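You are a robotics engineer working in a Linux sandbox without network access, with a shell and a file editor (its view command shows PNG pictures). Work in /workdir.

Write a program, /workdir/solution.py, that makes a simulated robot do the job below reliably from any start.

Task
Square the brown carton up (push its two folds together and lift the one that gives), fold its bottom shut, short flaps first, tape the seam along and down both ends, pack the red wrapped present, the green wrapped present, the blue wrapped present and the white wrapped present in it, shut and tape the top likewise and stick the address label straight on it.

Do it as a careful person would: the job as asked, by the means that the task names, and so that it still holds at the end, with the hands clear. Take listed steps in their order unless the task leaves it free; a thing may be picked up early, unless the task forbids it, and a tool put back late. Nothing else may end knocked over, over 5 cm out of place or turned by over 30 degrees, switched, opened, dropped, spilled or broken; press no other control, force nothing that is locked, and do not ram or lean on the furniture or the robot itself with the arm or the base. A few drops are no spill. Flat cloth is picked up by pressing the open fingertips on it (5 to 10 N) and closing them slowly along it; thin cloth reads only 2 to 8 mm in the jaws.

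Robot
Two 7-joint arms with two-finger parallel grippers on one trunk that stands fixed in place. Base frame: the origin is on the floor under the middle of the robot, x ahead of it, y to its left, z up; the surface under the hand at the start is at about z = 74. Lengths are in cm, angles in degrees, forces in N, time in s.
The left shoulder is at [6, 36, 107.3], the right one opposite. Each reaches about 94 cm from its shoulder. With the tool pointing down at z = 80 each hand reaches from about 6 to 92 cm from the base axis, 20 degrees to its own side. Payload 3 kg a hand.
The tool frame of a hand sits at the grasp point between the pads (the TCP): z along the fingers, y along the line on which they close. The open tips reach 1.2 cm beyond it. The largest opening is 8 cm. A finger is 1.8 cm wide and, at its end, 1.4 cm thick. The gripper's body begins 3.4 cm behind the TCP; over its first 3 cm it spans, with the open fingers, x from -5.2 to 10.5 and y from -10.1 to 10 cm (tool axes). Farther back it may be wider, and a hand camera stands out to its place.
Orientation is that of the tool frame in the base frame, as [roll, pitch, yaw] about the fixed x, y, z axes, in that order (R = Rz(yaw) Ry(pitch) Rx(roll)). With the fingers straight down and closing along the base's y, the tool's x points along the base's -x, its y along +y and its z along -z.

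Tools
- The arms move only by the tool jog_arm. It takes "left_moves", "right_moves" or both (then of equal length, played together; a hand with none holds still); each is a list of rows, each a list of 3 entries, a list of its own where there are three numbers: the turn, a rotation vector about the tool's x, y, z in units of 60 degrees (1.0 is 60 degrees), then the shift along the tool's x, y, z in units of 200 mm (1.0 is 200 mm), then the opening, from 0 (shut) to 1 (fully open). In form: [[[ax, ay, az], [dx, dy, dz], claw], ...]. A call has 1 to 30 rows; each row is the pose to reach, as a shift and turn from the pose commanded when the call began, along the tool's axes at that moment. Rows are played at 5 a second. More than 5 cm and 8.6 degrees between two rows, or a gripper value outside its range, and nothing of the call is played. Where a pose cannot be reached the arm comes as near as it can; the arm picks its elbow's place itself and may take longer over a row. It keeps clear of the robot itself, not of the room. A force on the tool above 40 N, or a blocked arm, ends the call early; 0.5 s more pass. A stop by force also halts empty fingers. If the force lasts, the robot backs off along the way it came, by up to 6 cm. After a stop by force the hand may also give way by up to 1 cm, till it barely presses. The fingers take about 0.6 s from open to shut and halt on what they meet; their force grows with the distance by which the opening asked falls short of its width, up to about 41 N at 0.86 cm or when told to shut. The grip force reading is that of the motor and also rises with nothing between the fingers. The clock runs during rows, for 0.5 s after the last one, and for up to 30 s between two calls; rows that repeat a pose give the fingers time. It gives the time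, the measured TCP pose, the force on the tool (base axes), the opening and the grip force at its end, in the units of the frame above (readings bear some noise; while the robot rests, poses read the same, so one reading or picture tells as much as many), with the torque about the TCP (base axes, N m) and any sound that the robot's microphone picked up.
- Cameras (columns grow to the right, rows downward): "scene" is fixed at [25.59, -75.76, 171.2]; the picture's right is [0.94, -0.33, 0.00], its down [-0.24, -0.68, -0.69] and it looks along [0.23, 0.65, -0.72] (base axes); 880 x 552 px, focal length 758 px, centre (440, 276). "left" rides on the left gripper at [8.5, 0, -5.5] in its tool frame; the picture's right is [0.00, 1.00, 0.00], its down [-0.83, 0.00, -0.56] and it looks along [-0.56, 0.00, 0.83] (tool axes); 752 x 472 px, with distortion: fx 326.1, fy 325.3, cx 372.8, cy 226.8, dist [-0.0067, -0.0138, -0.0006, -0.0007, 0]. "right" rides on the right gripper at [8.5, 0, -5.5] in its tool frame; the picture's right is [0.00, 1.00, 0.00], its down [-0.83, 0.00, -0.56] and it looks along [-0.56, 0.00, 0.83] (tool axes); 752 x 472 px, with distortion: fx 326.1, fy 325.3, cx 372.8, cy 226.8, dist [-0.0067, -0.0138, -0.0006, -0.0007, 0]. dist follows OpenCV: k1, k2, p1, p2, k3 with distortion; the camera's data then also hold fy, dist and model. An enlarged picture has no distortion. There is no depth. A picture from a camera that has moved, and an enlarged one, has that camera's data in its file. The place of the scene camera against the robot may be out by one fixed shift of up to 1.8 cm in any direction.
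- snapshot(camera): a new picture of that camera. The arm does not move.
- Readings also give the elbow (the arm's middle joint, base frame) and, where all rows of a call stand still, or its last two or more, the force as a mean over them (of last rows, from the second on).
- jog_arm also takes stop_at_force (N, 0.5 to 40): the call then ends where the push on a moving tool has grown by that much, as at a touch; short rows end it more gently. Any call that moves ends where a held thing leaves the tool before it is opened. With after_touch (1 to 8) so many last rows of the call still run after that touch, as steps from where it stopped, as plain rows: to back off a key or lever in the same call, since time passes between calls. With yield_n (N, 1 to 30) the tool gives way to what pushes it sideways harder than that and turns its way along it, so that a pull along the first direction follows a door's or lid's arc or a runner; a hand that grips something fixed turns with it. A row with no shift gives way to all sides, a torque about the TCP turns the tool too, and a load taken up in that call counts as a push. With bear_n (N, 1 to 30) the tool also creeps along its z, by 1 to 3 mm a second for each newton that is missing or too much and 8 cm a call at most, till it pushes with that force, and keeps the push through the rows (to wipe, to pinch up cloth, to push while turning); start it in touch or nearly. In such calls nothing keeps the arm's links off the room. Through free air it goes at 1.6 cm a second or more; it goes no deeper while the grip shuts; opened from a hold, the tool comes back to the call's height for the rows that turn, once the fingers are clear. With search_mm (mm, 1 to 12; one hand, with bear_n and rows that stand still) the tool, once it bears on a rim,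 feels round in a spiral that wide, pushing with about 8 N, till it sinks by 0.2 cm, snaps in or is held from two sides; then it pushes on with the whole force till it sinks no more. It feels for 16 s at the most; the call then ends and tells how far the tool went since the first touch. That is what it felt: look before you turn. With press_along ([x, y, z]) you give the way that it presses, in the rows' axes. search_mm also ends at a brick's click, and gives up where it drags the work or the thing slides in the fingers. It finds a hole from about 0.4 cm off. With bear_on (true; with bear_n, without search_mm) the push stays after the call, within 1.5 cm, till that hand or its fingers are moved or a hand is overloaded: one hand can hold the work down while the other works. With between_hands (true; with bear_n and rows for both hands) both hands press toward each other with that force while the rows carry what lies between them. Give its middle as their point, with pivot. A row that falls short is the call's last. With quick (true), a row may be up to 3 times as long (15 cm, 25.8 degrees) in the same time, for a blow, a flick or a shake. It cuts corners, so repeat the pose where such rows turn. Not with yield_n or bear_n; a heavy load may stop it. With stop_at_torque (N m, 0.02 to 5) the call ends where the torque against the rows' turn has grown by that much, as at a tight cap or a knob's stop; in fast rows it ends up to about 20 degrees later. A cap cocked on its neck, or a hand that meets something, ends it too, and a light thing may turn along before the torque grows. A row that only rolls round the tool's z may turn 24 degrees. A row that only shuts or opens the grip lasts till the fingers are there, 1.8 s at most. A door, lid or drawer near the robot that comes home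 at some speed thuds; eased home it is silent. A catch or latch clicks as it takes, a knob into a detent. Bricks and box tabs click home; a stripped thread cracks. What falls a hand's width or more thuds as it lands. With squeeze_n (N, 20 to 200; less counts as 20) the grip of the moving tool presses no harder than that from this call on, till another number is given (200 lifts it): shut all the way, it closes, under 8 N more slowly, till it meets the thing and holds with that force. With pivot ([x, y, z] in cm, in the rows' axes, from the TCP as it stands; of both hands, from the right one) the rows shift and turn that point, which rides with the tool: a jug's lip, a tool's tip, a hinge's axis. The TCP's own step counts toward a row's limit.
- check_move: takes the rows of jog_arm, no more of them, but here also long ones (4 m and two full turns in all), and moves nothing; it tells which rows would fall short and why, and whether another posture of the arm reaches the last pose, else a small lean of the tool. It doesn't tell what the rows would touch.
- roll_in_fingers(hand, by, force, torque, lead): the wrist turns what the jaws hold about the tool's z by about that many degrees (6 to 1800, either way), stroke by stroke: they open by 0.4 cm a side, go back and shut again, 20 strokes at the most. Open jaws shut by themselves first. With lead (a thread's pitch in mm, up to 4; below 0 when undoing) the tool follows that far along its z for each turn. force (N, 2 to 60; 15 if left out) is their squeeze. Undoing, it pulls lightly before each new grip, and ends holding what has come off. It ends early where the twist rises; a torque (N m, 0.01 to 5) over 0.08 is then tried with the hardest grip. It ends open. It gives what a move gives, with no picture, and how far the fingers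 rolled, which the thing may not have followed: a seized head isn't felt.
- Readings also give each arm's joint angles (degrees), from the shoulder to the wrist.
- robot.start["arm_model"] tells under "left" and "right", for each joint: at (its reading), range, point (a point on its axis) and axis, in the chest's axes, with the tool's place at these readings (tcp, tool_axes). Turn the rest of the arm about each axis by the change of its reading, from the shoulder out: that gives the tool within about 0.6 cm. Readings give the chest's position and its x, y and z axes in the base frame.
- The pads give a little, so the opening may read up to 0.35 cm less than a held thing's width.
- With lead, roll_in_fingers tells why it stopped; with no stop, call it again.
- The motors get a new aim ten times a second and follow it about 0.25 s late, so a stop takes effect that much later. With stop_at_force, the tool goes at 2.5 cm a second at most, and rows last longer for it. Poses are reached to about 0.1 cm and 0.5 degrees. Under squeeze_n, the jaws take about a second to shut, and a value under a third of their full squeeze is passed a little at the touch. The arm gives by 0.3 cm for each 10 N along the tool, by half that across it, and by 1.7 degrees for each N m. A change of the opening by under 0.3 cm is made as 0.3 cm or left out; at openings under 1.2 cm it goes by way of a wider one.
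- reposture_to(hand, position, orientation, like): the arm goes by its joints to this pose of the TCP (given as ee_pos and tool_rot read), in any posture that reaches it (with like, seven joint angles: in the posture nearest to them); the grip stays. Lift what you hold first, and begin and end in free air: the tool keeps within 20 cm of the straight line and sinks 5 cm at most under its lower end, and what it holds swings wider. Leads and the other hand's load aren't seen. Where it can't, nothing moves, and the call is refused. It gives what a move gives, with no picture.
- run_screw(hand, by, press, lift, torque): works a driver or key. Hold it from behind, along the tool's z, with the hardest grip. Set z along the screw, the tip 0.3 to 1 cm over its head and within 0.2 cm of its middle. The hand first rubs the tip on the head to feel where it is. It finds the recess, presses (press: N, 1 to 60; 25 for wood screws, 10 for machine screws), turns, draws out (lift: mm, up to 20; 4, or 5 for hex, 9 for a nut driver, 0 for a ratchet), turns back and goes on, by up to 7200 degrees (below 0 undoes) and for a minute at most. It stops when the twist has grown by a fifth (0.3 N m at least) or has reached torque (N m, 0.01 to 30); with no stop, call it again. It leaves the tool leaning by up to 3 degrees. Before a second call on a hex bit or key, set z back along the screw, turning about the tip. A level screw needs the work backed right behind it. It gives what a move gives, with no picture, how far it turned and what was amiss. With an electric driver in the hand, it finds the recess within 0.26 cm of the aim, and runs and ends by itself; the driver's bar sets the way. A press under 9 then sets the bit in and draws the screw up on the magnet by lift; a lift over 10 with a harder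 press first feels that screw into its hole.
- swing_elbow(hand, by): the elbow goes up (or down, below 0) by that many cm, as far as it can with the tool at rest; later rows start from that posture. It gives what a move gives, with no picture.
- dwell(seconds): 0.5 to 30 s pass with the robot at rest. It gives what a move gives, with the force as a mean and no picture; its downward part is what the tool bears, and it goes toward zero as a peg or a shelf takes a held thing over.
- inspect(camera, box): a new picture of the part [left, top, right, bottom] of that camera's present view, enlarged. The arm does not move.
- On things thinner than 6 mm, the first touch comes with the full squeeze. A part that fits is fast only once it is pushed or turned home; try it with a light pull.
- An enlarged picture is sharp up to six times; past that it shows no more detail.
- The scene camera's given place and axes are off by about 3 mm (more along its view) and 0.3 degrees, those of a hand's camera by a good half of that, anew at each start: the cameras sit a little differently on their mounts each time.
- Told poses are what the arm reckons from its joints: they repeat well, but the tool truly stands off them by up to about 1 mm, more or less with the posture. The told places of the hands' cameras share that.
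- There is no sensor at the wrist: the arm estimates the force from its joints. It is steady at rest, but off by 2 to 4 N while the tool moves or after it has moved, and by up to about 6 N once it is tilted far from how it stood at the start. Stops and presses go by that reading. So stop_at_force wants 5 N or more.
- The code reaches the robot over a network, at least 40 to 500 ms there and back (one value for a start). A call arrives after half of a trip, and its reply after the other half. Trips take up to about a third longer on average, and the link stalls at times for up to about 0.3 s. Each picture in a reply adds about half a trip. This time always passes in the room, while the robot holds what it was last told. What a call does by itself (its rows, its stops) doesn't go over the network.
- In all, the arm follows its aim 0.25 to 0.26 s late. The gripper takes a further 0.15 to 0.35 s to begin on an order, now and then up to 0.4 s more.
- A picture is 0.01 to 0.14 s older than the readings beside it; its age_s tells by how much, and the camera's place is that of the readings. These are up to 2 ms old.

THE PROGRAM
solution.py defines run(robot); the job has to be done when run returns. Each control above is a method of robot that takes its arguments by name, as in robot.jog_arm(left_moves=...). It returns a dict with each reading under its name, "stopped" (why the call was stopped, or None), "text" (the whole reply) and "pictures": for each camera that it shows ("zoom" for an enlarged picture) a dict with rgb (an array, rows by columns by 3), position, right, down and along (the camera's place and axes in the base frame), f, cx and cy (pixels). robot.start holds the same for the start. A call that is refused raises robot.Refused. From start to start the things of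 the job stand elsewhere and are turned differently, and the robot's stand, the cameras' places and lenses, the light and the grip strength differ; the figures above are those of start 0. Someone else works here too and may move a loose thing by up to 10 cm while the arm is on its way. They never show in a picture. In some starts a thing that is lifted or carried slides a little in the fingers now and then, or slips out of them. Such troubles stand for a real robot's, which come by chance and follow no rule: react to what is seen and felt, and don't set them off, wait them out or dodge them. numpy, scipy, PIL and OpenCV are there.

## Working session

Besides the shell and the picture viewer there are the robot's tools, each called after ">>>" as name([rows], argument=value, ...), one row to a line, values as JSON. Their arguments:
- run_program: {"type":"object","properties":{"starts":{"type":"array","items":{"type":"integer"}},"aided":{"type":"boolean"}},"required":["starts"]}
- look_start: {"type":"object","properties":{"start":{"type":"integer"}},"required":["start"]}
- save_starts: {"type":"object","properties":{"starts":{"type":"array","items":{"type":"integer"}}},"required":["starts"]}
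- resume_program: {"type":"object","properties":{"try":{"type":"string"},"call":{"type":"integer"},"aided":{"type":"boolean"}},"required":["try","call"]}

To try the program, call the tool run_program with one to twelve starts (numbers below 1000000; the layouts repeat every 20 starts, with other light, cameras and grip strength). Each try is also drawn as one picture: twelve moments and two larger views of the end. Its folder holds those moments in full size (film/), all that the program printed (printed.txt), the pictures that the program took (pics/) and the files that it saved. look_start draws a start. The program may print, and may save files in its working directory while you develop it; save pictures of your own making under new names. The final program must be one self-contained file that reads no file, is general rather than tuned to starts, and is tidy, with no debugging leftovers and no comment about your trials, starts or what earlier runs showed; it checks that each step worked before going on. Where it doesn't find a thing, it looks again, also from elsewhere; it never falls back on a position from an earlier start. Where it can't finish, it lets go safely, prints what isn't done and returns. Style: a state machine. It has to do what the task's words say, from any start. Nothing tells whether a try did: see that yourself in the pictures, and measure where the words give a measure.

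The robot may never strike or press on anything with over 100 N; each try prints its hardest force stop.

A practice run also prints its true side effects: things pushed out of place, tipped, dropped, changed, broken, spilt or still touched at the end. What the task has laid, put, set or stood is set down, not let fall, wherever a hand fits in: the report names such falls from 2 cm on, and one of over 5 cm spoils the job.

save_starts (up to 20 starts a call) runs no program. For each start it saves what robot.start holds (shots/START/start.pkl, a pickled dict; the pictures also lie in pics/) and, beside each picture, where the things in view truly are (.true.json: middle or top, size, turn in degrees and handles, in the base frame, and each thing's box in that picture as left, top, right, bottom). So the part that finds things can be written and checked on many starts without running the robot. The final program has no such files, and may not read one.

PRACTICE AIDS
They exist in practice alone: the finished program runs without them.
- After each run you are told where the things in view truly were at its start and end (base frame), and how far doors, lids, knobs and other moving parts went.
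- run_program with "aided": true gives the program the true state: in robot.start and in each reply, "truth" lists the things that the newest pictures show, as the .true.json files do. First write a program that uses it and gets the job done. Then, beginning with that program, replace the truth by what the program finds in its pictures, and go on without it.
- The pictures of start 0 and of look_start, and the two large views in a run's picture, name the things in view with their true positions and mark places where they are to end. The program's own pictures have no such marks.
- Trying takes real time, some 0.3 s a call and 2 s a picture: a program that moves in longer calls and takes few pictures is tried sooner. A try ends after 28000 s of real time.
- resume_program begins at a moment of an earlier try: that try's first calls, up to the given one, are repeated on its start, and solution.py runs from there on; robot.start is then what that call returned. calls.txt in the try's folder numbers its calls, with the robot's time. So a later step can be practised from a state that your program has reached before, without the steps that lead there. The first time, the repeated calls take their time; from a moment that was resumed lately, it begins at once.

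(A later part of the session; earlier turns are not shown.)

```bash
cd /workdir; cat src/p8*.py | head -480
```

```text
# ---------------------------------------------------------------- the job

STEPS = ('square the carton', 'fold the bottom', 'tape the bottom', *(f'pack the {name} present' for name in PRESENTS),
         'fold the top', 'tape the top', 'stick the label on')
SURVEYS = (((50, 16, 126, 3), (44, -26, 126, 18)), ((40, 24, 128, 10), (56, -34, 128, 2)),
           ((54, 6, 122, 6), (38, -22, 128, 8)))

# The hand's body fits the carton only along its middle, so the presents go there in two stacks, the right one first.
# For each layer and stack: the hand's lean, its offset along the present and its place across the carton.
STOWAGE = (((15, 1.6, 0.3), (20, -1.0, 2.7)), ((0, 1.4, -2.0), (10, -1.0, 2.7)))
FLOOR = 0.5


def sweep(*stations, step=5):
    """Values in steps from the first station through the others, without the first."""
    return [value for first, last in zip(stations, stations[1:])
            for value in np.linspace(first, last, int(np.ceil(np.abs(np.subtract(last, first)).max() / step)) + 1)[1:]]


def expect(condition, complaint):
    if not condition:
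        raise Trouble(complaint)


class Job:
    """Each state looks at what it needs, acts, checks the result and returns the next state."""

    def __init__(self, robot):
        self.arms, self.scene, self.done = Arms(robot), Scene(), set()
        self.flat = self.carton = self.place = self.gun_grip = self.skew = None
        self.setbacks, self.bends, self.rips, self.regrips = Counter(), 0, 0, 0
        self.stacks, self.blocked, self.views, self.lifted, self.jams = ([], []), [], [], False, 0

    @property
    def end(self):
        """The end of the carton that is up."""
        return 'bottom' if self.carton.frame.p[2] > ON_FLAPS - 1 else 'top'

    def unpacked(self):
        return [name for name in PRESENTS if f'pack the {name} present' not in self.done]

    def next_state(self):
        """What the standing carton needs next, as it was last seen."""
        long, short = self.carton.long.values(), self.carton.short.values()
        if self.rips:
            return self.check_taped
        if f'tape the {self.end}' in self.done:
            return self.turn_over if self.end == 'bottom' else self.take_label
        if self.lifted and find_inside(self.views, self.unpacked()[0], self.carton.frame) is not None:
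            return self.take_out
        if self.end == 'top' and self.unpacked():
            return self.pack if max(long) < -45 else self.open_long_flaps
        if min(long) > 26:
            return self.hold_flaps_shut
        if min(short) > 45:
            return self.fold_long_flaps
        lowest, highest = (-14, -2) if self.end == 'top' or self.setbacks['fold_short_flaps'] else (-14, 6)
        return self.fold_short_flaps if lowest < min(long) and max(long) < highest else self.raise_long_flaps

    # ---- looking

    def clear_height(self):
        return (self.carton.frame.p[2] if self.carton else ON_FLAPS) + 12

    def clutter(self):
        return [frame @ solid for frame, solid in self.scene.small_things()]

    def overview(self, which=0):
        self.arms.travel(self.clear_height(), **{hand: aim_camera(vec(x, y, z), (x + ahead, y, TABLE), -X).jaws(8)
                                                 for hand, (x, y, z, ahead) in zip(HANDS, SURVEYS[which])})
        self.arms.unwind()
        return [self.arms.look(hand) for hand in HANDS]

    def views_across(self, centre, z, yaw=65):
        self.arms.travel(self.clear_height(), **{hand: overlook(sign, centre, z, yaw) for hand, sign in SIGN.items()})
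        self.arms.unwind()
        return [self.arms.look(hand, self.clutter()) for hand in HANDS]

    def measure(self, *guesses):
        """Look at the standing carton and keep whichever guess, once fitted, shows it best."""
        frame = guesses[0].frame
        for yaw, rise in ((65, 28), (45, 34)):
            self.views = self.views_across(frame.p, min(frame.p[2] + rise, 121), yaw)
            carton = best_carton(self.views, guesses)
            if carton:
                self.carton = carton
                return
        raise Trouble('the carton is not seen as expected')

    def stand_by(self):
        """The right hand goes where it is out of the left one's way and has the carton in view."""
        self.arms.travel(self.clear_height(), right=overlook(-1, self.carton.frame.p - 16 * Y, TABLE + 38))

    def carton_stayed(self):
        """A glance from the right hand, since somebody may have moved the carton."""
        seen = best_carton([self.arms.look(RIGHT, self.clutter())], [self.carton])
        return bool(seen) and seen.frame.gap(self.carton.frame)[0] < 1.5

    def taken(self):
        """Where no present and no board can be."""
        scene = self.scene
        solids = [rectangle(0, scene.edge, -90, 90), rectangle(0, 120, scene.left_end, 90)]
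        solids += gun_solids(scene.gun) + [scene.feeder @ FEEDER, scene.label @ LABEL]
        solids += [scene.leaflet @ rectangle(-0.5, 30, -25, 25)] if scene.leaflet else []
        return solids + (self.carton.solids()[:1] if self.carton else [self.flat @ FLAT])

    # ---- states

    def survey(self):
        scene, views = self.scene, []
        for which in range(len(SURVEYS)):
            views += self.overview(which)
            scene.edge, scene.right_end, scene.left_end = find_table(views)
            self.arms.wall = scene.left_end
            scene.leaflet = find_leaflet(views, scene.edge)
            scene.gun = scene.gun_home = find_gun(views)
            scene.label = scene.feeder = find_label(views)
            self.flat = find_flat_carton(views)
            if self.flat and scene.gun and scene.label:
                scene.board = find_board(views, self.taken())
            if scene.board:
                scene.presents = {name: find_present(views[-2], name, scene.board, self.taken()) for name in PRESENTS}
                if all(scene.presents.values()) and scene.leaflet:
                    break
        expect(scene.board, 'the things of the job were not all found')
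        return self.slide_carton

    def find_flat_again(self):
        for which in range(len(SURVEYS)):
            flat = find_flat_carton(self.overview(which))
            if flat:
                self.flat = flat
                return
        raise Trouble('the flat carton was not found')

    def follow_flat(self, hands):
        """True if the flat carton still lies about where it was seen."""
        flat = follow_flat_carton([self.arms.look(hand, self.clutter()) for hand in hands], self.flat)
        if flat and self.flat.gap(flat)[0] < 2 and self.flat.gap(flat)[1] < 5:
            self.flat = flat
            return True
        self.find_flat_again()
        return False

    def slide_carton(self):
        """Slide the flat carton to where both hands fit beside its folds, the one that gives on the left."""
        arms, goal = self.arms, self.scene.place_for_squaring(self.flat)
        for _ in range(4):
            shift, turn = self.flat.gap(goal)
            if shift < 1.2 and turn < 4:
                break
            midway = self.flat.toward(goal, 0.5).yaw
            press = Pose([0, 0, 2.3], down(wrap(midway - 45, 180) + 45 - midway), 8)
            arms.travel(TABLE + 20, left=overlook(1, goal.p + 20 * Y, TABLE + 42), right=self.flat @ press.up(12))
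            if not self.follow_flat(HANDS):
                continue
            arms.move(right=self.flat @ press.up(1), step=2.5)
            arms.move(right=self.flat @ press.up(-0.6), step=0.3)
            arms.move(right=[frame @ press.up(-0.6) for frame in self.scene.way_to_slide(self.flat, goal)],
                      step=1, turn=3)
            self.find_flat_again()
        expect(self.flat.gap(goal)[0] < 3 and self.flat.gap(goal)[1] < 10, 'the flat carton did not slide')
        return self.square

    def square(self):
        """Push the folds together, lift the one that gives, and open the tube past square so that it stays open."""
        arms = self.arms
        arms.travel(TABLE + 20, **{hand: self.flat @ beside_fold(sign, 1, 16) for hand, sign in SIGN.items()})
        if not self.follow_flat(HANDS):
            return self.slide_carton if self.setback(self.slide_carton, 'the flat carton has moved') else None
        flat, preload = self.flat, 0.72 + 0.2 * self.setbacks['square']
        arms.move_both(flat, beside_fold, [(1, 4)], step=2.5)
        expect(not arms.move_both(flat, beside_fold, [(1, 1.4)], step=0.5, stop_at_force=10),
               'a hand met something beside the carton')
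        arms.move_both(flat, beside_fold, [-preload], step=0.25)
        arms.move(left=[flat @ fold_lifted(angle, preload) for angle in sweep(0, 35, step=1.5)])
        arms.move_both(flat, folds_opened, sweep((37.5, 0, 0), (60, 25, 10), (90, 40, 20), (115, 60, 32), step=3.5))
        try:
            arms.move_both(flat, folds_opened, sweep((115, 60, 32), (136, 78, 42), step=2), stop_at_force=15)
        finally:
            back = sweep((122, 66, 35), (110, 57, 30), (85, 40, 22), (66, 30, 20), step=3.5)
            arms.move_both(flat, folds_opened, back)
        arms.move(left=arms.aim[LEFT].moved(flat.R @ vec(-8, 0, 4)),
                  right=arms.aim[RIGHT].moved(flat.R @ vec(3, 0, 10)), step=0.8)
        return self.stand_up

    def stand_up(self):
        """Pinch the upper bottom flap and set the tube on its top flaps, its long walls across the robot."""
        arms = self.arms
        tube = find_lying_carton(self.views_across(self.flat.p, TABLE + 40), self.flat)
        if tube is None:
            self.find_flat_again()
            return self.slide_carton if self.setback(self.square, 'the carton did not open') else None
        x, y, yaw, corner = tube
        crease = level(x, y, yaw) @ level(2 * HALF_WIDTH * cos(corner), -5.05, 90, SKIN + 2 * HALF_WIDTH * sin(corner))
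        self.place = self.scene.place_for_taping(ON_FLAPS, self.flat.p)
        arms.travel(TABLE + 28, left=crease @ at_lying_flap(12, 12, 40), right=overlook(-1, self.place.p - 22 * Y, 112))
        arms.move(left=crease @ [at_lying_flap(11.5, 0.5), at_lying_flap(5.3, 0)], step=2)
        arms.move(left=[crease @ at_lying_flap(5.3, rise, 62, opening)
                        for rise, opening in ((0.3, 3), (0.8, 1.5)) + ((1.5, 0),) * 4])
        expect(arms.pose[LEFT].opening > 0.15, 'the flap was missed')
        on_flap = Pose([-HALF_WIDTH * cos(corner), -HALF_WIDTH * sin(corner), 5.65], down(180), 0)
        pinch = within_reach(LEFT, level(*self.place.p[:2], 90, ON_FLAPS) @ on_flap.up(8)).up(-8)
        with arms.carrying():
            arms.move(left=[crease @ at_lying_flap(5.3, 9, 62, 0), crease @ at_lying_flap(1, 16, 40, 0), pinch.up(8)],
                      step=2, turn=5)
            arms.move(left=pinch.up(2.5), step=1.5)
        arms.move(left=pinch.up(-1.2), step=0.4, stop_at_force=6)
        arms.grip(LEFT, 4)
        self.measure(Carton(pinch @ on_flap.inv(), 85 - corner))
        self.done.add('square the carton')
        return self.next_state()

    def turn_carton(self, goal):
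        """Pinch the right long flap and carry the open carton to the goal frame."""
        arms = self.arms
        for _ in range(3):
            carton = self.carton
            shift, turn = carton.frame.gap(goal)
            if shift < 2 and turn < 6:
                return
            pinch = pinch_right_flap(carton.long[-1])
            arms.travel(self.clear_height() + 2, left=overlook(1, goal.p + 14 * Y, self.clear_height() + 10),
                        right=carton.frame @ pinch.up(4))
            missed = arms.move(right=carton.frame @ pinch, step=0.5, stop_at_force=10) or arms.grip(RIGHT, 0) < 0.15
            if not missed:
                pinch = pinch.jaws(0)
                arms.move(right=[carton.frame.toward(goal, share) @ pinch.up(0.6) for share in np.linspace(0, 1, 17)]
                          + [goal @ pinch], step=1.5)
                carton = carton.placed(goal)
            arms.grip(RIGHT, 4)
            self.measure(carton)
        raise Trouble('the carton did not turn')

    def fold_short_flaps(self):
        """Both at once and past level, so that they stay well bent."""
        arms = self.arms
        if self.end == 'top':
            self.place = self.scene.place_for_taping(ON_BOTTOM, self.carton.frame.p)
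        self.turn_carton(level(*self.place.p[:2], 90, self.place.p[2]))
        frame = self.carton.frame
        y = np.clip(4.1 - FLAP * sin(self.carton.long[1]), 3.7, 5.7)  # the long flap passes between fingers and camera
        arms.travel(self.clear_height(), **{hand: frame @ at_short(sign, y, -4, 12) for hand, sign in SIGN.items()})
        arms.move_both(frame, at_short, [(y, -3.5, 4)], step=2)
        arms.move_both(frame, push_short, [(y, angle) for angle in (0, *sweep(0, 128))], step=0.6, stop_at_force=20)
        reached = (frame.inv() @ arms.aim[LEFT]).p
        angle = np.clip(bearing([reached[2], 11 - reached[0]]), 0, 90)
        arms.move_both(frame, push_short, [(y, share * angle) for share in (1, 0.7, 0.45)], step=1)
        arms.move_both(frame, at_short, [(y, 0, 12)])
        self.measure(Carton(frame, 2, self.carton.long.values(), (60, 60)))
        expect(min(self.carton.short.values()) > 45, 'the short flaps did not fold')
        return self.next_state()

    def fold_long_flaps(self):
        """Upright short flaps would wedge the long ones, so they are held down until the right one covers them."""
        arms = self.arms
        if self.carton.long[-1] < 15:
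            self.turn_carton(self.place)
        frame, (left, right), x = self.carton.frame, self.carton.long.values(), self.carton.between_short_flaps(4.4)

        def edge(side, first, last):
            return [frame @ on_long_edge(side, angle) for angle in sweep(first, last, step=4)]
        first = press_short_flaps(x, 11, 0) if right < 35 else on_long_edge(1, left, 4)
        arms.travel(self.clear_height(), left=frame @ first, right=frame @ on_long_edge(-1, right, 4, 33))
        if right < 35:
            arms.move(left=frame @ press_short_flaps(x, 6, 0), step=2.5)
            arms.move(left=frame @ [press_short_flaps(x, 0, 0), press_short_flaps(x, -1, 8)], step=0.8)
        arms.move(right=frame @ on_long_edge(-1, right, 0.6), step=1.5)
        arms.move(right=frame @ on_long_edge(-1, right), step=0.3)
        if right < 35:
            arms.move(right=edge(-1, right, 40))
            arms.move(left=frame @ press_short_flaps(x, 11, 8), step=2)
            arms.grip(LEFT, 0)
        left -= 3
        arms.move(left=frame @ [on_long_edge(1, left, 4), on_long_edge(1, left, 0.6)], step=1.5)
        arms.move(left=frame @ on_long_edge(1, left), step=0.3)
        arms.move(right=edge(-1, max(right, 40), 66))
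        expect(not arms.move(left=edge(1, left, 66), stop_at_force=18), 'the left long flap did not follow')
        arms.move_both(frame, on_long_edge, sweep(66, 90, step=4))
        arms.call('dwell', seconds=10 if self.end == 'top' else 2)
        arms.move_both(frame, on_long_edge, [(angle, 0.3, 55) for angle in (80, 70, 60, 50, 40)] + [(35, 3, 45)],
                       step=1)
        self.measure(Carton(frame, 2, (47, 47), (85, 85)))
        expect(min(self.carton.long.values()) > 26, 'the long flaps did not fold')
        return self.next_state()

    def hold_flaps_shut(self):
        arms, frame = self.arms, self.carton.frame
        first = np.clip(min(self.carton.long.values()) - 12, 15, 35)
        arms.travel(self.clear_height(), left=frame @ on_long_flaps(first, 5),
                    right=frame @ Pose([2, -20, 20], down(90), 8))
        arms.move(left=frame @ on_long_flaps(first, 1.5), step=2)
        arms.move(left=frame @ [*map(on_long_flaps, sweep(first, 90)), on_long_flaps(90, -0.4)])
        shut = best_carton([arms.look(RIGHT, self.clutter())], [Carton(frame, 2, (90, 90), (90, 90))])
        expect(shut and min(shut.long.values()) > 75, 'the long flaps are not shut')
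        self.carton = shut
        self.done.add(f'fold the {self.end}')
        return self.take_gun

    def grip_gun(self, grip, squeeze):
        arms, grip = self.arms, grip.jaws(6)
        arms.move(right=grip @ Pose(-5.5 * Z, opening=6), step=2.5)
        expect(not arms.move(right=grip @ Pose(-0.5 * Z, opening=6), step=0.5, stop_at_force=10),
               'the hand met the tape gun too early')
        arms.move(right=grip, step=0.3)
        expect(1.8 < arms.grip(RIGHT, 0, squeeze_n=squeeze) < 2.6, 'the tape gun was missed')

    def take_gun(self):
        arms, scene = self.arms, self.scene
        expect(scene.gun, 'the tape gun is lost')
        for _ in range(3):
            arms.travel(self.clear_height() + 2, right=scene.gun @ Pose([-5, -1.8, 16], down(0), 8))
            believed, scene.gun = scene.gun, find_gun([arms.look(RIGHT)])
            expect(scene.gun, 'the tape gun is not where it was')
            scene.gun_home = scene.gun_home if self.gun_grip else scene.gun
            if scene.gun.gap(believed)[0] < 2:
                break
        gun, scene.gun, self.gun_grip = scene.gun, None, GUN_GRIP
        expect(not scene.crowding(cloud(hand_at(gun @ GUN_GRIP)), self.carton, 0.5), 'the tape gun is hemmed in')
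        self.grip_gun(gun @ GUN_GRIP, 200)
        arms.move(right=[gun @ gun_raised(share) @ GUN_GRIP for share in np.linspace(0, 1, 11)])
        return self.tape

    def see_fallen_gun(self):
        """The gun's pose, and the views that it was found in."""
        arms = self.arms
        for which in range(len(SURVEYS)):
            views = self.overview(which)
            for view in views:
                view.hide(self.clutter())
            red = find_red(views)
            if red is None:
                continue
            views = []
            for yaw in (70, 0, -70):
                arms.travel(self.clear_height(), left=overlook(1, vec(50, 25, 0), TABLE + 38),
                            right=within_reach(RIGHT, overlook(-1, red, TABLE + 38, yaw)))
                views.append(arms.look(RIGHT, self.clutter()))
            gun = find_fallen_gun(views)
            if gun:
                return gun, views
        raise Trouble('the tape gun was not found')

    def fetch_gun(self):
        """One step toward having the fallen gun lie at its place again, the right way up."""
        scene, home = self.scene, self.scene.gun_home
        gun, views = self.see_fallen_gun()
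        lying = level(*gun.p[:2], gun.yaw, GUN_Z)
        upright, (shift, turn) = gun.R[2, 2] > 0.95 and gun.p[2] < GUN_Z + 2, lying.gap(home)
        if upright and shift < 12 and turn < 45 and scene.risk([lying @ GUN_GRIP.jaws(6)], self.carton) < 1:
            scene.gun = lying
            return self.look_again
        grips = [(lean, twist) for lean in range(-225, 46, 15) for twist in (0, 180)]
        grip = scene.safest(grips, lambda *grip: [gun @ on_gun_tail(*grip, back) for back in (0, 8)], self.carton)
        if grip and not (upright and turn < 35):
            self.lay_gun_back(gun, views, *grip)
        else:
            self.pull_gun(gun)
        raise Trouble('the tape gun had to be moved')

    def come_over(self, pose):
        """Take the right hand slowly to a pose in free air, turning its wrist the way that stays within its range."""
        arms, above = self.arms, self.clear_height() + 6
        halfway = down(20 + wrap(facing(pose) - 40) / 2)
        arms.move(right=[within_reach(RIGHT, Pose([*pose.p[:2], above], R, pose.opening)) for R in (halfway, pose.R)])
        expect(not arms.move(right=pose, step=0.5, stop_at_force=15), 'the hand met something above the tape gun')

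    def pull_gun(self, gun):
        """Press on its roll and draw it along."""
        arms, way = self.arms, self.scene.pull_for(gun, self.carton)

        def poses(yaw, lean):
            return [on_gun_roll(gun, yaw, lean).moved(shift) for shift in (0 * Z, 8 * Z, way)]
        option = self.scene.safest([(yaw, lean) for lean in (0, 15, 30, 45) for yaw in (0, 30, -30, 60, -60, 90, -90)],
                                   poses, self.carton)
        expect(option, 'the tape gun is out of reach')
        touch = poses(*option)[0]
        self.come_over(touch.up(3))
        expect(arms.move(right=touch.up(-2), step=0.2, stop_at_force=7), 'the tape gun was missed')
        pressing = {'bear_n': 15, 'press_along': (-Z @ touch.R).tolist()}
        arms.move(right=[arms.aim[RIGHT]] * 4 + [arms.aim[RIGHT].moved(way)], step=0.7, **pressing)

    def lay_gun_back(self, gun, views, lean, twist):
        """Lift it by its handle's end, swing it to hang hub forward, and lay it down at its place."""
        arms, home, grip = self.arms, self.scene.gun_home, gun @ on_gun_tail(lean, twist)
        self.come_over(gun @ on_gun_tail(lean, twist, 8))
        gun = find_fallen_gun(views + [arms.look(RIGHT, self.clutter())], gun) or gun
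        self.grip_gun(gun @ on_gun_tail(lean, twist), 20)
        goal = level(max(home.p[0], 55), home.p[1], -15 if twist else home.yaw, GUN_Z)
        way = [gun.p + share * (goal.p - gun.p) for share in np.linspace(0, 1, 5)]
        over_carton = min(np.hypot(*(point - self.carton.frame.p)[:2]) for point in way) < 24
        height = (self.carton.frame.p[2] if over_carton else TABLE) + 32
        hung = [within_reach(RIGHT, Pose([*point[:2], height], down(yaw), 0))
                for point, yaw in zip(way, np.linspace(40 + wrap(facing(grip) - 40), goal.yaw + twist, 5))]
        arms.move(right=hung[0], step=1.5)
        arms.move(right=hung[1:], step=2.5)
        arms.move(right=[goal @ Pose([-3, -1.77, 29], lay_by_tail(0, lean, twist).R, 0) for lean in (0, 32, -32)],
                  step=2.5, turn=6)
        arms.move(right=[goal @ lay_by_tail(slope, np.interp(slope, (45, 90), (-32, 0)), twist)
                         for slope in (0, *sweep(0, 80))], step=2.5)
        arms.move(right=goal @ lay_by_tail(90, 0, twist), step=0.5, stop_at_force=10)
        arms.grip(RIGHT, 6)
        above = self.clear_height() + 6
        arms.travel(above, right=within_reach(RIGHT, Pose([*goal.p[:2], above], down(twist / 2), 8)))

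    def gun_at(self, x, rise, tilt, y=0, twist=0):
        """The right hand's pose for a station of the gun, twisted against the handle by so many degrees."""
        grip = Pose(self.gun_grip.p, rot(Z, twist) @ self.gun_grip.R, 0)
        return self.carton.frame @ gun_on_lid(x, rise, tilt, y) @ grip

    def roll_on_wall(self, end, tilt, first, last):
        """The jaws give under the gun's leverage, so with the roller on the wall a twist of the hand sets its push.

        The roll rips audibly for each 2 cm or so of tape that sticks; the count is returned."""
        arms, x = self.arms, end * (HALF_LENGTH + SKIN + 0.9)
        twist = np.interp(arms.squeeze[RIGHT], (20, 34), (11, 3)) + 2 * (end < 0)
        arms.sounds.clear()
        for extra in (0, 4):
            arms.move(right=[self.gun_at(x, first, tilt), self.gun_at(x, first, tilt, twist=-end * (twist + extra)),
                             self.gun_at(x, last, tilt, twist=-end * (twist + extra + 2))], step=0.45, turn=2)
            arms.move(right=self.gun_at(x, last, tilt), turn=3)
            if arms.sounds.count('rip') >= 2:
                break
        expect('rip' in arms.sounds, 'the tape did not stick to the wall')
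        return arms.sounds.count('rip')

    def roll_onto_lid(self, opening):
        """The handle slides in the jaws, so the lid is felt for; pried jaws tell of a roller caught behind the edge."""
        arms = self.arms
        arms.move(right=[self.gun_at(12.6, 0.4, 0), self.gun_at(12.4, 2.6, 0)], step=0.6)
        for rise in np.arange(2.6, 5.5, 0.7):
            caught = arms.move(right=self.gun_at(10, rise, 0), step=0.5, stop_at_force=12)
            if not caught and arms.pose[RIGHT].opening < opening + 0.08:
                break
        expect(arms.move(right=self.gun_at(10, -0.3, 0), step=0.25, stop_at_force=8), 'the roller missed the lid')
        slide = (arms.aim[RIGHT].p - self.gun_at(10, 1.15, 0).p)[2]
        self.gun_grip = self.gun_grip.moved(-slide * X)

    def roll_on_lid(self, stations, weight):
        """Keep the roller's push at about 9 N."""
        for x, tilt in stations:
            self.arms.move(right=self.gun_at(x, 0.8, tilt), step=0.7)
            excess = np.clip(self.arms.force[RIGHT][2] - weight - 9, -9, 30)
            self.gun_grip = self.gun_grip.moved(-excess / 30 * X)

    def carry_gun(self, *frames):
        """Low over the table, from where it is through these frames."""
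        frames = [self.arms.aim[RIGHT] @ self.gun_grip.inv(), *frames]
        self.arms.move(right=[frame @ self.gun_grip for pair in zip(frames, frames[1:]) for frame in gun_way(*pair)[1:]],
                       step=2.5)

    def tape(self):
        try:
            self.run_tape()
        except Trouble as trouble:
            if not isinstance(trouble, Slip):
                self.put_gun_back()
            raise
        self.put_gun_back()
        return self.check_taped

    def run_tape(self):
        """Up the far wall, along the seam and down the near wall; tilting the gun back then cuts the tape."""
        arms, frame, gun = self.arms, self.carton.frame, self.gun_at
        self.carry_gun((arms.aim[RIGHT] @ GUN_GRIP.inv()).up(2.5), frame @ gun_on_lid(14, -6, 0, GUN_BESIDE_WALL))
        arms.move(right=[gun(14, -6, 0), gun(13.2, -6, 0)], step=2)
        weight, opening = arms.force[RIGHT][2], arms.pose[RIGHT].opening
        rips = self.roll_on_wall(1, 0, -6, -0.5)
        self.roll_onto_lid(opening)
        arms.move(left=frame @ on_long_flaps(90, -0.4))
        self.roll_on_lid(((10, 0), (8, 0), (4, 0)), weight)
        expect(arms.pose[RIGHT].opening < opening + 0.3, 'the roller is caught')
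        arms.move(left=[frame @ on_long_flaps(90, 1.5), frame @ on_long_flaps(90, 3).moved(6 * Y)], step=1)
        arms.move(left=[frame @ on_long_flaps(90, 7).moved(14 * Y), frame @ hold_beside_tape(10).moved(8 * Y)])
        self.roll_on_lid(((1, 5), (-2, 10), (-6, 20), (-9, 28)), weight)
        arms.move(left=frame @ [hold_beside_tape(6), hold_beside_tape(1)], step=2.5)
        arms.move(left=frame @ hold_beside_tape(-0.7), step=0.3)
        with arms.carrying():
```

```bash
cd /workdir; cat src/p8*.py | tail -n +481; cat src/p7*.py
```

```text
            arms.move(right=[gun(-10.6, 0.8, 32), gun(-11.5, 1.8, 40), gun(-13.2, 1.2, 55), gun(-13.2, -1.8, 66)],
                      step=0.7)
        self.rips = min(rips, self.roll_on_wall(-1, 66, -2, -5.8))
        for tilt in range(46, 20, -4):
            arms.move(right=gun(-12.2, -5.8, tilt), turn=3)
            if 'snap' in arms.sounds or np.linalg.norm(arms.force[RIGHT] - weight * Z) > 8:
                break
        arms.move(right=[gun(-15, -5, tilt), gun(-15, -5, 20, -6), gun(-15, -4, 10, GUN_BESIDE_WALL)], step=1.5)

    def put_gun_back(self):
        """Sideways off the carton, then down on its nose and flat."""
        arms, frame, home = self.arms, self.carton.frame, self.scene.gun_home
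        gun = arms.aim[RIGHT] @ self.gun_grip.inv()
        aside = vec(0, min(GUN_BESIDE_WALL - 2 - (frame.inv() @ gun @ GUN_ROLLER)[1], 0), 1)
        self.carry_gun(gun.moved(frame.R @ aside), home @ gun_raised(1).up(2.5))
        arms.move(right=[home @ gun_raised(share).up(0.3) @ self.gun_grip for share in np.linspace(1, 0, 11)], step=1.2,
                  left=arms.aim[LEFT].at_height(self.clear_height()))
        arms.move(right=home.up(-0.5) @ self.gun_grip, step=0.3, stop_at_force=9)
        arms.grip(RIGHT, 6)
        self.scene.gun = home

    def check_taped(self):
        self.measure(self.carton)
        rips, self.rips = self.rips, 0
        expect(min(self.carton.long.values()) > 75, 'the tape does not hold the flaps')
        expect(taped_share(self.views, self.carton.frame) > 0.9, 'the tape does not cover the seam')
        expect(rips > 1 or self.setbacks['check_taped'] > 1, 'the tape does not reach far down both ends')
        self.done.add(f'tape the {self.end}')
        return self.next_state()

    def turn_over(self):
        """Squeeze the long walls between both hands' fingertips and roll the carton end over end."""
        arms, axis = self.arms, self.carton.frame.at_height(0)

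        def squeeze(*stations, **options):
            return arms.move_both(axis, squeeze_wall, stations, **options)
        arms.travel(self.clear_height(), **{hand: axis @ squeeze_wall(sign, FLIP_GRIP_Z + 14, 0, 4)
                                            for hand, sign in SIGN.items()})
        squeeze((FLIP_GRIP_Z + 5, 0, 1.5), step=2.5)
        expect(not squeeze((FLIP_GRIP_Z, 0, 1.5), step=0.5, stop_at_force=10), 'a hand met something beside the carton')
        squeeze((FLIP_GRIP_Z, 0, -0.8), step=0.4)
        swing = np.clip(44 - left_wrist_bend(arms.aim[LEFT]), 0, 14)
        with arms.carrying():
            squeeze((FLIP_Z, 0, -0.8), step=1.5)
            squeeze(*((FLIP_Z, turn, -0.8, -swing * sin(turn)) for turn in sweep(0, 180, step=6)))
            squeeze((FLIP_END_Z + 1.5, 180, -0.8), step=1.2)
        squeeze((FLIP_END_Z - 0.1, 180, -0.8), step=0.3)
        squeeze((FLIP_END_Z, 180, 1.5), step=0.5)
        squeeze((FLIP_END_Z + 6, 180, 2), (FLIP_END_Z + 22, 180, 6), (FLIP_END_Z + 22, 90, 6))
        self.measure(Carton(axis.at_height(ON_BOTTOM), -2), self.carton)
        expect(self.end == 'top', 'the carton was not turned over')
        return self.next_state()

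    def open_long_flaps(self):
        """Bend the long flaps far out, so that they stay clear of the hand's camera."""
        arms, frame = self.arms, self.carton.frame
        arms.travel(self.clear_height(), **{hand: frame @ at_long(sign, 2, 11, 15) for hand, sign in SIGN.items()})
        arms.move_both(frame, at_long, [(2, 5.5, 15)], step=2)
        arms.move_both(frame, push_long_out, [0, *sweep(0, -125, step=6)])
        arms.move_both(frame, push_long_out, [-100, -75, -50], step=1.5)
        self.measure(Carton(frame, self.carton.shear, (-64, -64)))
        expect(max(self.carton.long.values()) < -45, 'the long flaps did not stay open')
        return self.next_state()

    def clearest(self, name, options):
        """Of these lists of left hand poses, the one with the most room that does not strain the arm."""
        others = copy(self.scene)
        others.presents = {key: present for key, present in self.scene.presents.items() if key != name}

        def cost(poses):
            points = cloud([solid for pose in poses for solid in hand_at(pose)])
            blocked = sum(poses[0].gap(pose)[0] < 1 and poses[0].gap(pose)[1] < 30 for pose in self.blocked)
            return others.crowding(points, self.carton, 1) + arm_strain(poses[0]) + blocked
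        return min(options, key=lambda poses: cost(poses) + (poses[0].opening > 7) / 10)

    def next_stack(self):
        return int(len(self.stacks[1]) < len(self.stacks[0]))

    def stowage(self, stack):
        return STOWAGE[bool(self.stacks[stack])][stack]

    def stowed(self, stack, height):
        """The left hand's pose with a present of this height on that stack."""
        lean, _, across = self.stowage(stack)
        z = FLOOR + height + (sum(self.stacks[stack]) - 0.2 if self.stacks[stack] else 0)
        return self.carton.frame.at_height(TABLE) @ Pose([0, across, z], leaning(-90, lean), 0)

    def grasp_for(self, name):
        (frame, size), (lean, offset, _) = self.scene.presents[name], self.stowage(self.next_stack())
        grasps = []
        for turn in range(0, 360, 90):
            length, width = abs(rot(Z, turn) @ size)[:2]
            along = np.clip(offset, 1.2 - length / 2, length / 2 - 1.2)
            grasp = Pose([-along, 0, size[2] - 0.6], leaning(0, lean), min(width + 1.6, 8))
            grasps.append([frame @ level(0, 0, turn, 0) @ grasp])
        return self.clearest(name, grasps)[0]

    def see_presents(self, views, wanted):
        """Bring the presents' places up to date; how far the wanted one was from where it was believed."""
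        presents, before = self.scene.presents, self.scene.presents[wanted]
        presents[wanted] = None
        for name in self.unpacked():
            found = (find_present(view, name, self.scene.board, self.taken()) for view in views)
            presents[name] = next(filter(None, found), presents[name])
        return before.frame.gap(presents[wanted].frame)[0] if before and presents[wanted] else np.inf

    def reach_for(self, name):
        """Come down over the present until it is seen right between the fingers; False if the carton is in the way."""
        arms, scene, rise = self.arms, self.scene, 13
        searches = iter(range(-1, len(SURVEYS)))
        for _ in range(10):
            if scene.presents[name]:
                grasp = self.grasp_for(name).jaws(8)
                hemmed_in = room_beside(self.carton, grasp) < 0.3
                rise = 18 if hemmed_in else rise
                if rise < 13:
                    arms.travel(TABLE + 16, left=grasp.up(13))
                else:
                    arms.travel(TABLE + 25, left=aloft(grasp))
                arms.move(left=grasp.up(rise), step=2.5)
                error = self.see_presents([arms.look(LEFT)], name)
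                if rise != 13 and error < 1:
                    return not hemmed_in
                rise = 4 if error < 3 else 13
            elif (which := next(searches, 0)) < 0:
                arms.travel(TABLE + 25, left=aloft(overlook(1, scene.board.p, TABLE)))
                self.see_presents([arms.look(LEFT)], name)
            else:
                self.see_presents(self.overview(which), name)
                self.stand_by()
        raise Trouble(f'the {name} present was not found')

    def fetch_present(self, name):
        """It lies too close to the carton for an upright hand, so a leaning one takes it to the board."""
        frame, size = self.scene.presents[name]
        way = self.clearest(name, [
            [frame @ level(0, 0, turn + skew, 0) @ tool(size[2] * Z, leaning(0, lean), 8, (back - 0.6) * Z)
             for back in (0, 3, 6, 14)]
            for turn in range(0, 360, 90) if abs(rot(Z, turn) @ size)[1] < 6
            for skew in (0, -20, 20) for lean in (0, -15, -30, 15, 30, 45)])
        self.arms.travel(TABLE + 25, left=way[-1])
        self.arms.move(left=way[0], step=0.5, stop_at_force=10)
        self.put_on_board(name, frame, size, way[-1].p - way[0].p + Z)

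    def put_on_board(self, name, frame, size, way_out):
        """Grip the present that stands on this frame, take it out that way and set it down where the board has room."""
        arms, scene = self.arms, self.scene
        expect(arms.grip(LEFT, 0, squeeze_n=20) > 2.4, f'the {name} present was missed')
        held, opening = arms.aim[LEFT], min(arms.pose[LEFT].opening + 1.6, 8)
        scene.presents[name], grip = None, frame.inv() @ held
        place = scene.place_on_board(frame.yaw, grip.jaws(opening), size, self.carton)
        with arms.carrying():
            arms.move(left=[held.up(0.5), held.moved(way_out)], step=0.5, stop_at_force=20)
            arms.travel(TABLE + 25, left=place @ grip.up(5))
        arms.move(left=place @ grip.up(-2), step=0.4, stop_at_force=7)
        arms.grip(LEFT, opening)
        scene.presents[name], self.lifted = Present(place, size), False

    def topple(self, name):
        """A present that has come to stand on its end is too tall for the carton."""
        frame, size = self.scene.presents[name]
        turns = (0, 180) if size[0] < size[1] else (90, 270)
        pushes = [[frame @ level(0, 0, turn, 0) @ Pose([x, 0, size[2] + 0.2], down(yaw), 0)
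                   for x in (-min(size) / 2 - 1.6, 2)] for turn in turns for yaw in (0, 180)]
        start, end = self.clearest(name, pushes)
        self.arms.travel(TABLE + 20, left=start.up(2))
        self.arms.move(left=[start, end, end.up(3)], step=0.6, stop_at_force=10)

    def push_stack_aside(self):
        """Push the right stack's upper present over to the wall, to make room for the left stack."""
        floor, top = self.carton.frame.at_height(TABLE), FLOOR + sum(self.stacks[0])
        way = [floor @ Pose([0, y, top + z], leaning(-90, lean), 2)
               for y, z, lean in ((3.8, 2.2, 24), (3.8, 0.3, 24), (0.8, 0.3, 16), (1.5, 1.1, 17))]
        self.arms.move(left=[self.arms.aim[LEFT].at_height(way[0].p[2]), *way], step=0.7, stop_at_force=15)
        self.arms.move(left=self.arms.aim[LEFT].at_height(TABLE + 25), step=2.5)

    def count_packed(self, name):
        self.scene.presents[name], self.lifted, self.jams = None, False, 0
        self.done.add(f'pack the {name} present')

    def pack(self):
        arms, name, stack = self.arms, self.unpacked()[0], self.next_stack()
        self.stand_by()
        if self.jams and stack:
            arms.travel(TABLE + 25, left=self.stowed(1, 0).at_height(TABLE + 16).jaws(2))
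            self.push_stack_aside()
        if not self.reach_for(name):
            self.fetch_present(name)
            raise Trouble(f'the {name} present lay too close to the carton')
        (frame, size), grasp = self.scene.presents[name], self.grasp_for(name)
        if size[2] > 5.2:
            self.topple(name)
            raise Trouble(f'the {name} present stood on its end')
        width, stowed = abs(grasp.R[:, 1] @ frame.R) @ size, self.stowed(stack, size[2])
        arms.move(left=grasp.up(3), step=2.5)
        if arms.move(left=grasp, step=0.5, stop_at_force=10):
            self.blocked.append(grasp)
            raise Trouble(f'the hand met something on its way to the {name} present')
        expect(abs(arms.grip(LEFT, 0, squeeze_n=20) - width) < 0.5, f'the {name} present was missed')
        self.lifted = True
        with arms.carrying():
            arms.move(left=grasp.jaws(0).up(3), step=1.5)
            arms.move(left=[grasp.jaws(0).up(11), aloft(grasp.jaws(0)), stowed.at_height(TABLE + 25)])
            expect(self.carton_stayed(), 'the carton has moved')
            arms.move(left=stowed.at_height(TABLE + 16), step=2.5)
            arms.move(left=stowed, step=0.5, stop_at_force=12)
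            if arms.aim[LEFT].p[2] > (ON_BOTTOM - 1.2 if self.jams else stowed.p[2] + 1.5):
                self.jams += 1
                raise Trouble(f'the {name} present does not go in')
        expect(abs(arms.pose[LEFT].opening - width) < 0.5, f'the {name} present slipped out')
        arms.grip(LEFT, min(width + 1.2, 8))
        self.stacks[stack].append(size[2])
        self.count_packed(name)
        if not stack and len(self.stacks[0]) == 1:
            self.push_stack_aside()
        self.measure(self.carton)
        return self.next_state()

    def take_out(self):
        """A present that fell into the carton goes back to the board; where the hand cannot get at it, it stays."""
        name, frame = self.unpacked()[0], self.carton.frame
        x, y, _ = find_inside(self.views, name, frame) + 0.6 * X
        stack, size = int(y > 0), vec(*PRESENTS[name])
        if abs(x) > 4 or self.setbacks['take_out'] % 3 == 2:
            self.stacks[stack].extend([size[2]] * int(abs(x) < 4))
            self.count_packed(name)
            return self.next_state()
        grasp = self.stowed(stack, size[2]).moved(np.clip(x, -0.8, 0.8) * frame.R[:, 0]).jaws(8)
        self.stand_by()
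        self.arms.travel(TABLE + 25, left=grasp.at_height(TABLE + 16))
        self.arms.move(left=grasp, step=0.5, stop_at_force=10)
        under_hand = level(*grasp.p[:2], facing(grasp), grasp.p[2] + 0.6 - size[2])
        self.put_on_board(name, under_hand, size, (TABLE + 16 - self.arms.aim[LEFT].p[2]) * Z)
        return self.look_again

    def raise_long_flaps(self):
        """Bring the long flaps back to just outside upright, where the short ones pass between them."""
        arms, frame, angles = self.arms, self.carton.frame, self.carton.long
        self.bends += 1
        expect(self.bends % 5, 'the long flaps do not stay upright')
        inward = [hand for hand, sign in SIGN.items() if angles[sign] > -14]
        if len(inward) < 2:
            first = min(angles.values()) - 10
            outside = against_flap(first - 5, 8.5, 30, 0.9, 1)
            arms.travel(self.clear_height(), **{hand: frame @ at_long(sign, outside[0] - 1, 14, 15)
                                                for hand, sign in SIGN.items()})
            arms.move_both(frame, at_long, [(*outside, 30)], step=2.5)
            arms.move_both(frame, push_long_in, [first, *sweep(first, 14 + 4 * self.bends, step=7)])
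            arms.move_both(frame, at_long, [(-7, 7, 35)], step=1.5)
        else:
            arms.travel(self.clear_height(), **{hand: frame @ at_long(sign, 2.7, 12, 22) for hand, sign in SIGN.items()})
            arms.move_both(frame, at_long, [(2.7, 6.2, 22)], step=2)
            arms.move_both(frame, push_long_out, [-12], step=0.5)
            arms.move_both(frame, at_long, [(2, 6.2, 18)])
        self.measure(Carton(frame, self.carton.shear, (-5, -5), self.carton.short.values()))
        return self.next_state()

    def take_label(self):
        arms, scene = self.arms, self.scene
        self.stand_by()
        for rise in (17, 17, 30, 17):
            arms.travel(self.clear_height(), left=scene.label @ Pose([-4, 0, rise], down(-60), 8))
            label = find_label([arms.look(LEFT)])
            settled = label is not None and rise < 20 and label.gap(scene.label)[0] < 2
            scene.label = scene.feeder = label or scene.label
            if settled:
                break
        if not settled and self.skew is not None:
            return self.press_label
        expect(settled, 'the label was not found')
        expect(self.carton_stayed(), 'the carton has moved')
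        self.skew = np.clip((22 + left_wrist_bend(label @ under_label(0, 0, 0, 0))) / 1.75, 0, 22)

        def under(*stations):
            return [label @ under_label(self.skew, *station) for station in stations]
        beside = label @ level(-3, -14, 15, 0) @ under_label(self.skew, 0, 14, 3.5)  # round the wrist's straight posture
        arms.move(left=[Pose(beside.p, down(-60), 3.5), beside, *under((-1.5, 6, 3.5))])
        arms.move(left=under((-1, -1.4, 3.5), (1, -1.1, 3.5), (1.3, 0.3, 3.5), (1.9, 1.6, 3.5)), step=0.6)
        with suppress(Trouble):  # the label jolts the fingers as they close on it
            arms.move(left=under(*((1.9, 1.6, opening) for opening in sweep(3.5, 0, step=0.5))), squeeze_n=200)
        arms.grip(LEFT, 0)
        arms.move(left=under((2.2, 3, 0), (2.8, 6, 0), (3, 13, 0)), step=0.6)
        return self.lay_label

    def lay_label(self):
        """Stand the hanging label on its far end on the left flap, tip it down flat and draw the finger off its glue."""
        arms, frame, skew = self.arms, self.carton.frame, self.skew
        arms.travel(TABLE, left=frame @ tip_label(skew, 57).up(8))
        arms.move(left=frame @ tip_label(skew, 57).up(1), step=1.5)
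        arms.move(left=[frame @ tip_label(skew, angle) for angle in (57, *sweep(57, 0))], step=0.6)
        arms.grip(LEFT, 1.2)
        arms.move(left=[arms.aim[LEFT].moved(frame.R @ vec(-back, 0, -1)) for back in (1.3, 4.5)], step=0.3)
        arms.move(left=arms.aim[LEFT].moved(frame.R @ vec(-3, 0, 5)), step=1)
        return self.press_label

    def see_label(self, guess):
        self.arms.travel(self.clear_height(), left=self.carton.frame @ Pose([-0.5, 0.6, LID + 14], down(-90), 8))
        return find_label_on_lid(self.arms.look(LEFT), guess)

    def press_label(self):
        arms, frame = self.arms, self.carton.frame
        label = self.see_label(frame @ level(-0.5, 3.6, 0, LID))
        if not label:
            return self.regrip_label
        for x in (4, 0, -4):
            press = label @ tool([x, 0, 0], down(0), 3)
            arms.move(left=press.up(2), step=2.5)
            arms.move(left=press.up(-0.8), step=0.3, stop_at_force=10)
            arms.move(left=press.up(2), step=1)
        label = self.see_label(label)
        expect(label and abs(wrap(label.yaw - frame.yaw, 180)) < 8, 'the label does not lie straight on the carton')
        self.done.add('stick the label on')
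        return self.park

    def regrip_label(self):
        """A label that is not on the carton may cling to a finger: let it hang straight and shut the jaws on it."""
        self.regrips += 1
        expect(self.regrips % 3, 'the label is not on the carton')
        above = self.carton.frame @ tool([0, 3.6, LID + 18], leaning(-90, self.skew), 1.2)
        self.arms.travel(self.clear_height(), left=above)
        self.arms.call('dwell', seconds=3)
        self.arms.grip(LEFT, 0)
        return self.lay_label

    def park(self):
        self.arms.travel(self.clear_height(), **{hand: Pose([42, 12 + 16 * sign, 116], down(0), 8)
                                                 for hand, sign in SIGN.items()})

    # ---- setbacks

    def setback(self, state, reason):
        """Note it; True while the state is worth another try."""
        print(f'{state.__name__}: {reason}')
        self.setbacks[state.__name__] += 1
        return self.setbacks[state.__name__] < (9 if state in (self.pack, self.tape, self.fetch_gun) else 4)

    def let_go(self):
        """Each hand rises and leaves the other one's side; the left one may have to wait for the right one."""
        arms = self.arms
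        for hand in (LEFT, RIGHT, LEFT):
            try:
                arms.withdraw(hand, self.clear_height())
                if SIGN[hand] * arms.aim[hand].p[1] < -10:
                    arms.move(**{hand: arms.aim[hand].moved(-arms.aim[hand].p[1] * Y)}, step=2.5)
            except Trouble as trouble:
                print(f'letting go: {trouble}')

    def look_again(self):
        if not self.scene.board:
            return self.survey
        if not self.carton:
            return self.stand_up
        if not self.scene.gun and self.setbacks['fetch_gun'] < 8:
            return self.fetch_gun
        guesses = [self.carton]
        if self.end == 'bottom' and 'tape the bottom' in self.done:
            guesses.insert(0, Carton(self.carton.frame.at_height(ON_BOTTOM)))
        self.measure(*guesses)
        return self.next_state()

    def run(self, state):
        while state:
            try:
                state = state()
            except Trouble as trouble:
                state = self.look_again if self.setback(state, trouble) else None
                self.let_go()
        self.let_go()
        left_over = [step for step in STEPS if step not in self.done]
        print('Not done: ' + ', '.join(left_over) if left_over else 'All done.')


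def run(robot):
    job = Job(robot)
    job.run(job.survey)


# ---------------------------------------------------------------- the robot

class Trouble(Exception):
    """A step did not work."""


class Slip(Trouble):
    """What a hand carried has left it."""


class Arms:
    """Moves the hands through poses in the base frame and keeps their readings."""

    def __init__(self, robot):
        self.robot, self.sounds, self.table_colour, self.wall = robot, [], {}, np.inf
        self.read(robot.start)
        self.aim, self.trail, self.stopped = dict(self.pose), [], set()

    def read(self, reply):
        self.sounds += str(reply.get('heard') or '').replace(',', ' ').split()
        if 'left_ee_pos' in reply:
            self.pose = {hand: Pose(reply[f'{hand}_ee_pos'],
                                    Rotation.from_euler('xyz', reply[f'{hand}_tool_rot'], degrees=True).as_matrix(),
                                    reply[f'{hand}_opening']) for hand in HANDS}
            self.force = {hand: np.array(reply[f'{hand}_force']) for hand in HANDS}
            self.squeeze = {hand: reply[f'{hand}_grasp_force'] for hand in HANDS}
            self.joints = {hand: np.array(reply[f'{hand}_joint angles']) for hand in HANDS}
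            self.elbow = np.array(reply['left_elbow'])

    def call(self, tool_name, **arguments):
        try:
            reply = getattr(self.robot, tool_name)(**arguments)
        except self.robot.Refused as refusal:
            raise Trouble(f'{tool_name} was refused: {refusal}')
        self.read(reply)
        return reply

    def rows(self, paths, step, turn):
        """The hands' paths in step with each other, cut into rows of at most step cm and turn degrees."""
        rows = [dict(self.aim)]
        for index in range(max(map(len, paths.values()))):
            start = rows[-1]
            goal = {**start, **{hand: path[min(index, len(path) - 1)] for hand, path in paths.items()}}
            count = int(np.ceil(max(max(np.divide(start[hand].gap(goal[hand]), (step, turn))) for hand in paths)
                                - 1e-6)) or 1
            rows += [{hand: start[hand].toward(goal[hand], share) for hand in HANDS}
                     for share in np.arange(1, count + 1) / count]
        return rows[1:]

    def move(self, left=None, right=None, step=3.5, turn=8, **options):
        """Go through these poses; True if stop_at_force ended the move at a touch."""
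        paths = {hand: path if isinstance(path, list) else [path]
                 for hand, path in zip(HANDS, (left, right)) if path is not None}
        rows = self.rows(paths, step, turn)
        for part in np.array_split(rows, -(-len(rows) // 30)):
            moves = {f'{hand}_moves': [self.jog_row(hand, row[hand]) for row in part] for hand in paths}
            reply = self.call('jog_arm', **moves, **options)
            problem = reply['stopped'] or next((key for key in reply if 'out of reach' in key), None)
            passed = [self.aim, *part]
            if not problem:
                self.trail += passed[:-1]
                self.aim = dict(part[-1])
                continue
            nearest = np.argmin([sum(row[hand].gap(self.pose[hand])[0] for hand in paths) for row in passed])
            self.trail += passed[:nearest]
            self.stopped.update(HANDS)
            self.aim = {hand: self.pose[hand].jaws(passed[nearest][hand].opening) for hand in HANDS}
            if 'as much as was asked' in problem:
                return True
            raise (Slip if 'left the tool' in problem else Trouble)(problem.split(';')[0])
        return False

    def jog_row(self, hand, pose):
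        change = self.aim[hand].inv() @ pose
        return [(rotvec(change.R) / 60).tolist(), (change.p / 20).tolist(), float(np.clip(pose.opening / 8, 0, 1))]

    def move_both(self, frame, pose_of, stations, **options):
        """Mirrored moves: pose_of(sign, *station) in the frame, for each station in turn."""
        return self.move(**{hand: [frame @ pose_of(sign, *np.atleast_1d(station)) for station in stations]
                            for hand, sign in SIGN.items()}, **options)

    def travel(self, above, **goals):
        """Up to this height, across, and down to the goals in free air, where an aim lost in a stop is set right.

        The nearer the left elbow is to the wall, the shorter the stretches after which it may be lifted off it."""
        rows = self.rows({hand: [self.aim[hand].up(max(above - self.aim[hand].p[2], 0)),
                                 goal.up(max(above - goal.p[2], 0)), goal] for hand, goal in goals.items()}, 3.5, 8)
        while rows:
            room = self.wall - self.elbow[1] if LEFT in goals else np.inf
            if room < 15:
                self.call('swing_elbow', hand=LEFT, by=8)
            count = int(np.clip((room - 12) / 1.6, 2, 30))
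            self.move(**{hand: [row[hand] for row in rows[:count]] for hand in goals})
            del rows[:count]
        for hand in self.stopped & set(goals):
            self.aim[hand] = self.pose[hand].jaws(goals[hand].opening)
        self.stopped -= set(goals)

    @contextmanager
    def carrying(self):
        """Should a move fail in here, what the hands still hold is taken back the way it came."""
        self.trail = []
        try:
            yield
        except Trouble as trouble:
            if self.trail and not isinstance(trouble, Slip):
                self.move(**{hand: [row[hand] for row in self.trail[::-1]] for hand in HANDS}, stop_at_force=25)
            raise

    def withdraw(self, hand, height):
        """Open the fingers if they hold something, feel back along them and rise to this height."""
        aim, width = self.aim[hand], self.pose[hand].opening
        if aim.p[2] < height - 1:
            if aim.opening < width - 0.1:
                self.grip(hand, width + 1.5)
            self.move(**{hand: self.aim[hand].moved(-6 * aim.R[:, 2])}, stop_at_force=15)
            self.move(**{hand: self.aim[hand].up(max(height - self.aim[hand].p[2], 0))}, step=1.5)

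    def grip(self, hand, opening, **options):
        """The opening that the fingers come to."""
        self.move(**{hand: self.aim[hand].jaws(opening)}, **options)
        return self.pose[hand].opening

    def unwind(self):
        """With the fingers down in free air: bring arms that have wound themselves up back to elbow up."""
        for hand, sign in SIGN.items():
            aim, third = self.aim[hand], 10 + 10 * sign
            if abs(self.joints[hand][2] - third) > 25 or abs(self.joints[hand][4]) > 60:
                like = [0, 10, third, 115, 0, 55, float(sign * facing(aim) + 20)]
                self.call('reposture_to', hand=hand, position=aim.p.tolist(), like=like,
                          orientation=Rotation.from_matrix(aim.R).as_euler('xyz', degrees=True).tolist())

    def look(self, hand, hidden=()):
        other = LEFT if hand == RIGHT else RIGHT
        picture = self.call('snapshot', camera=hand)['pictures'][hand]
        view = View(picture, hand_at(self.pose[hand])[:3] + hand_at(self.pose[other]) + list(hidden))
        if hand not in self.table_colour:
            self.table_colour[hand] = view.table_colour()
        view.balance(self.table_colour[hand])
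        return view
```

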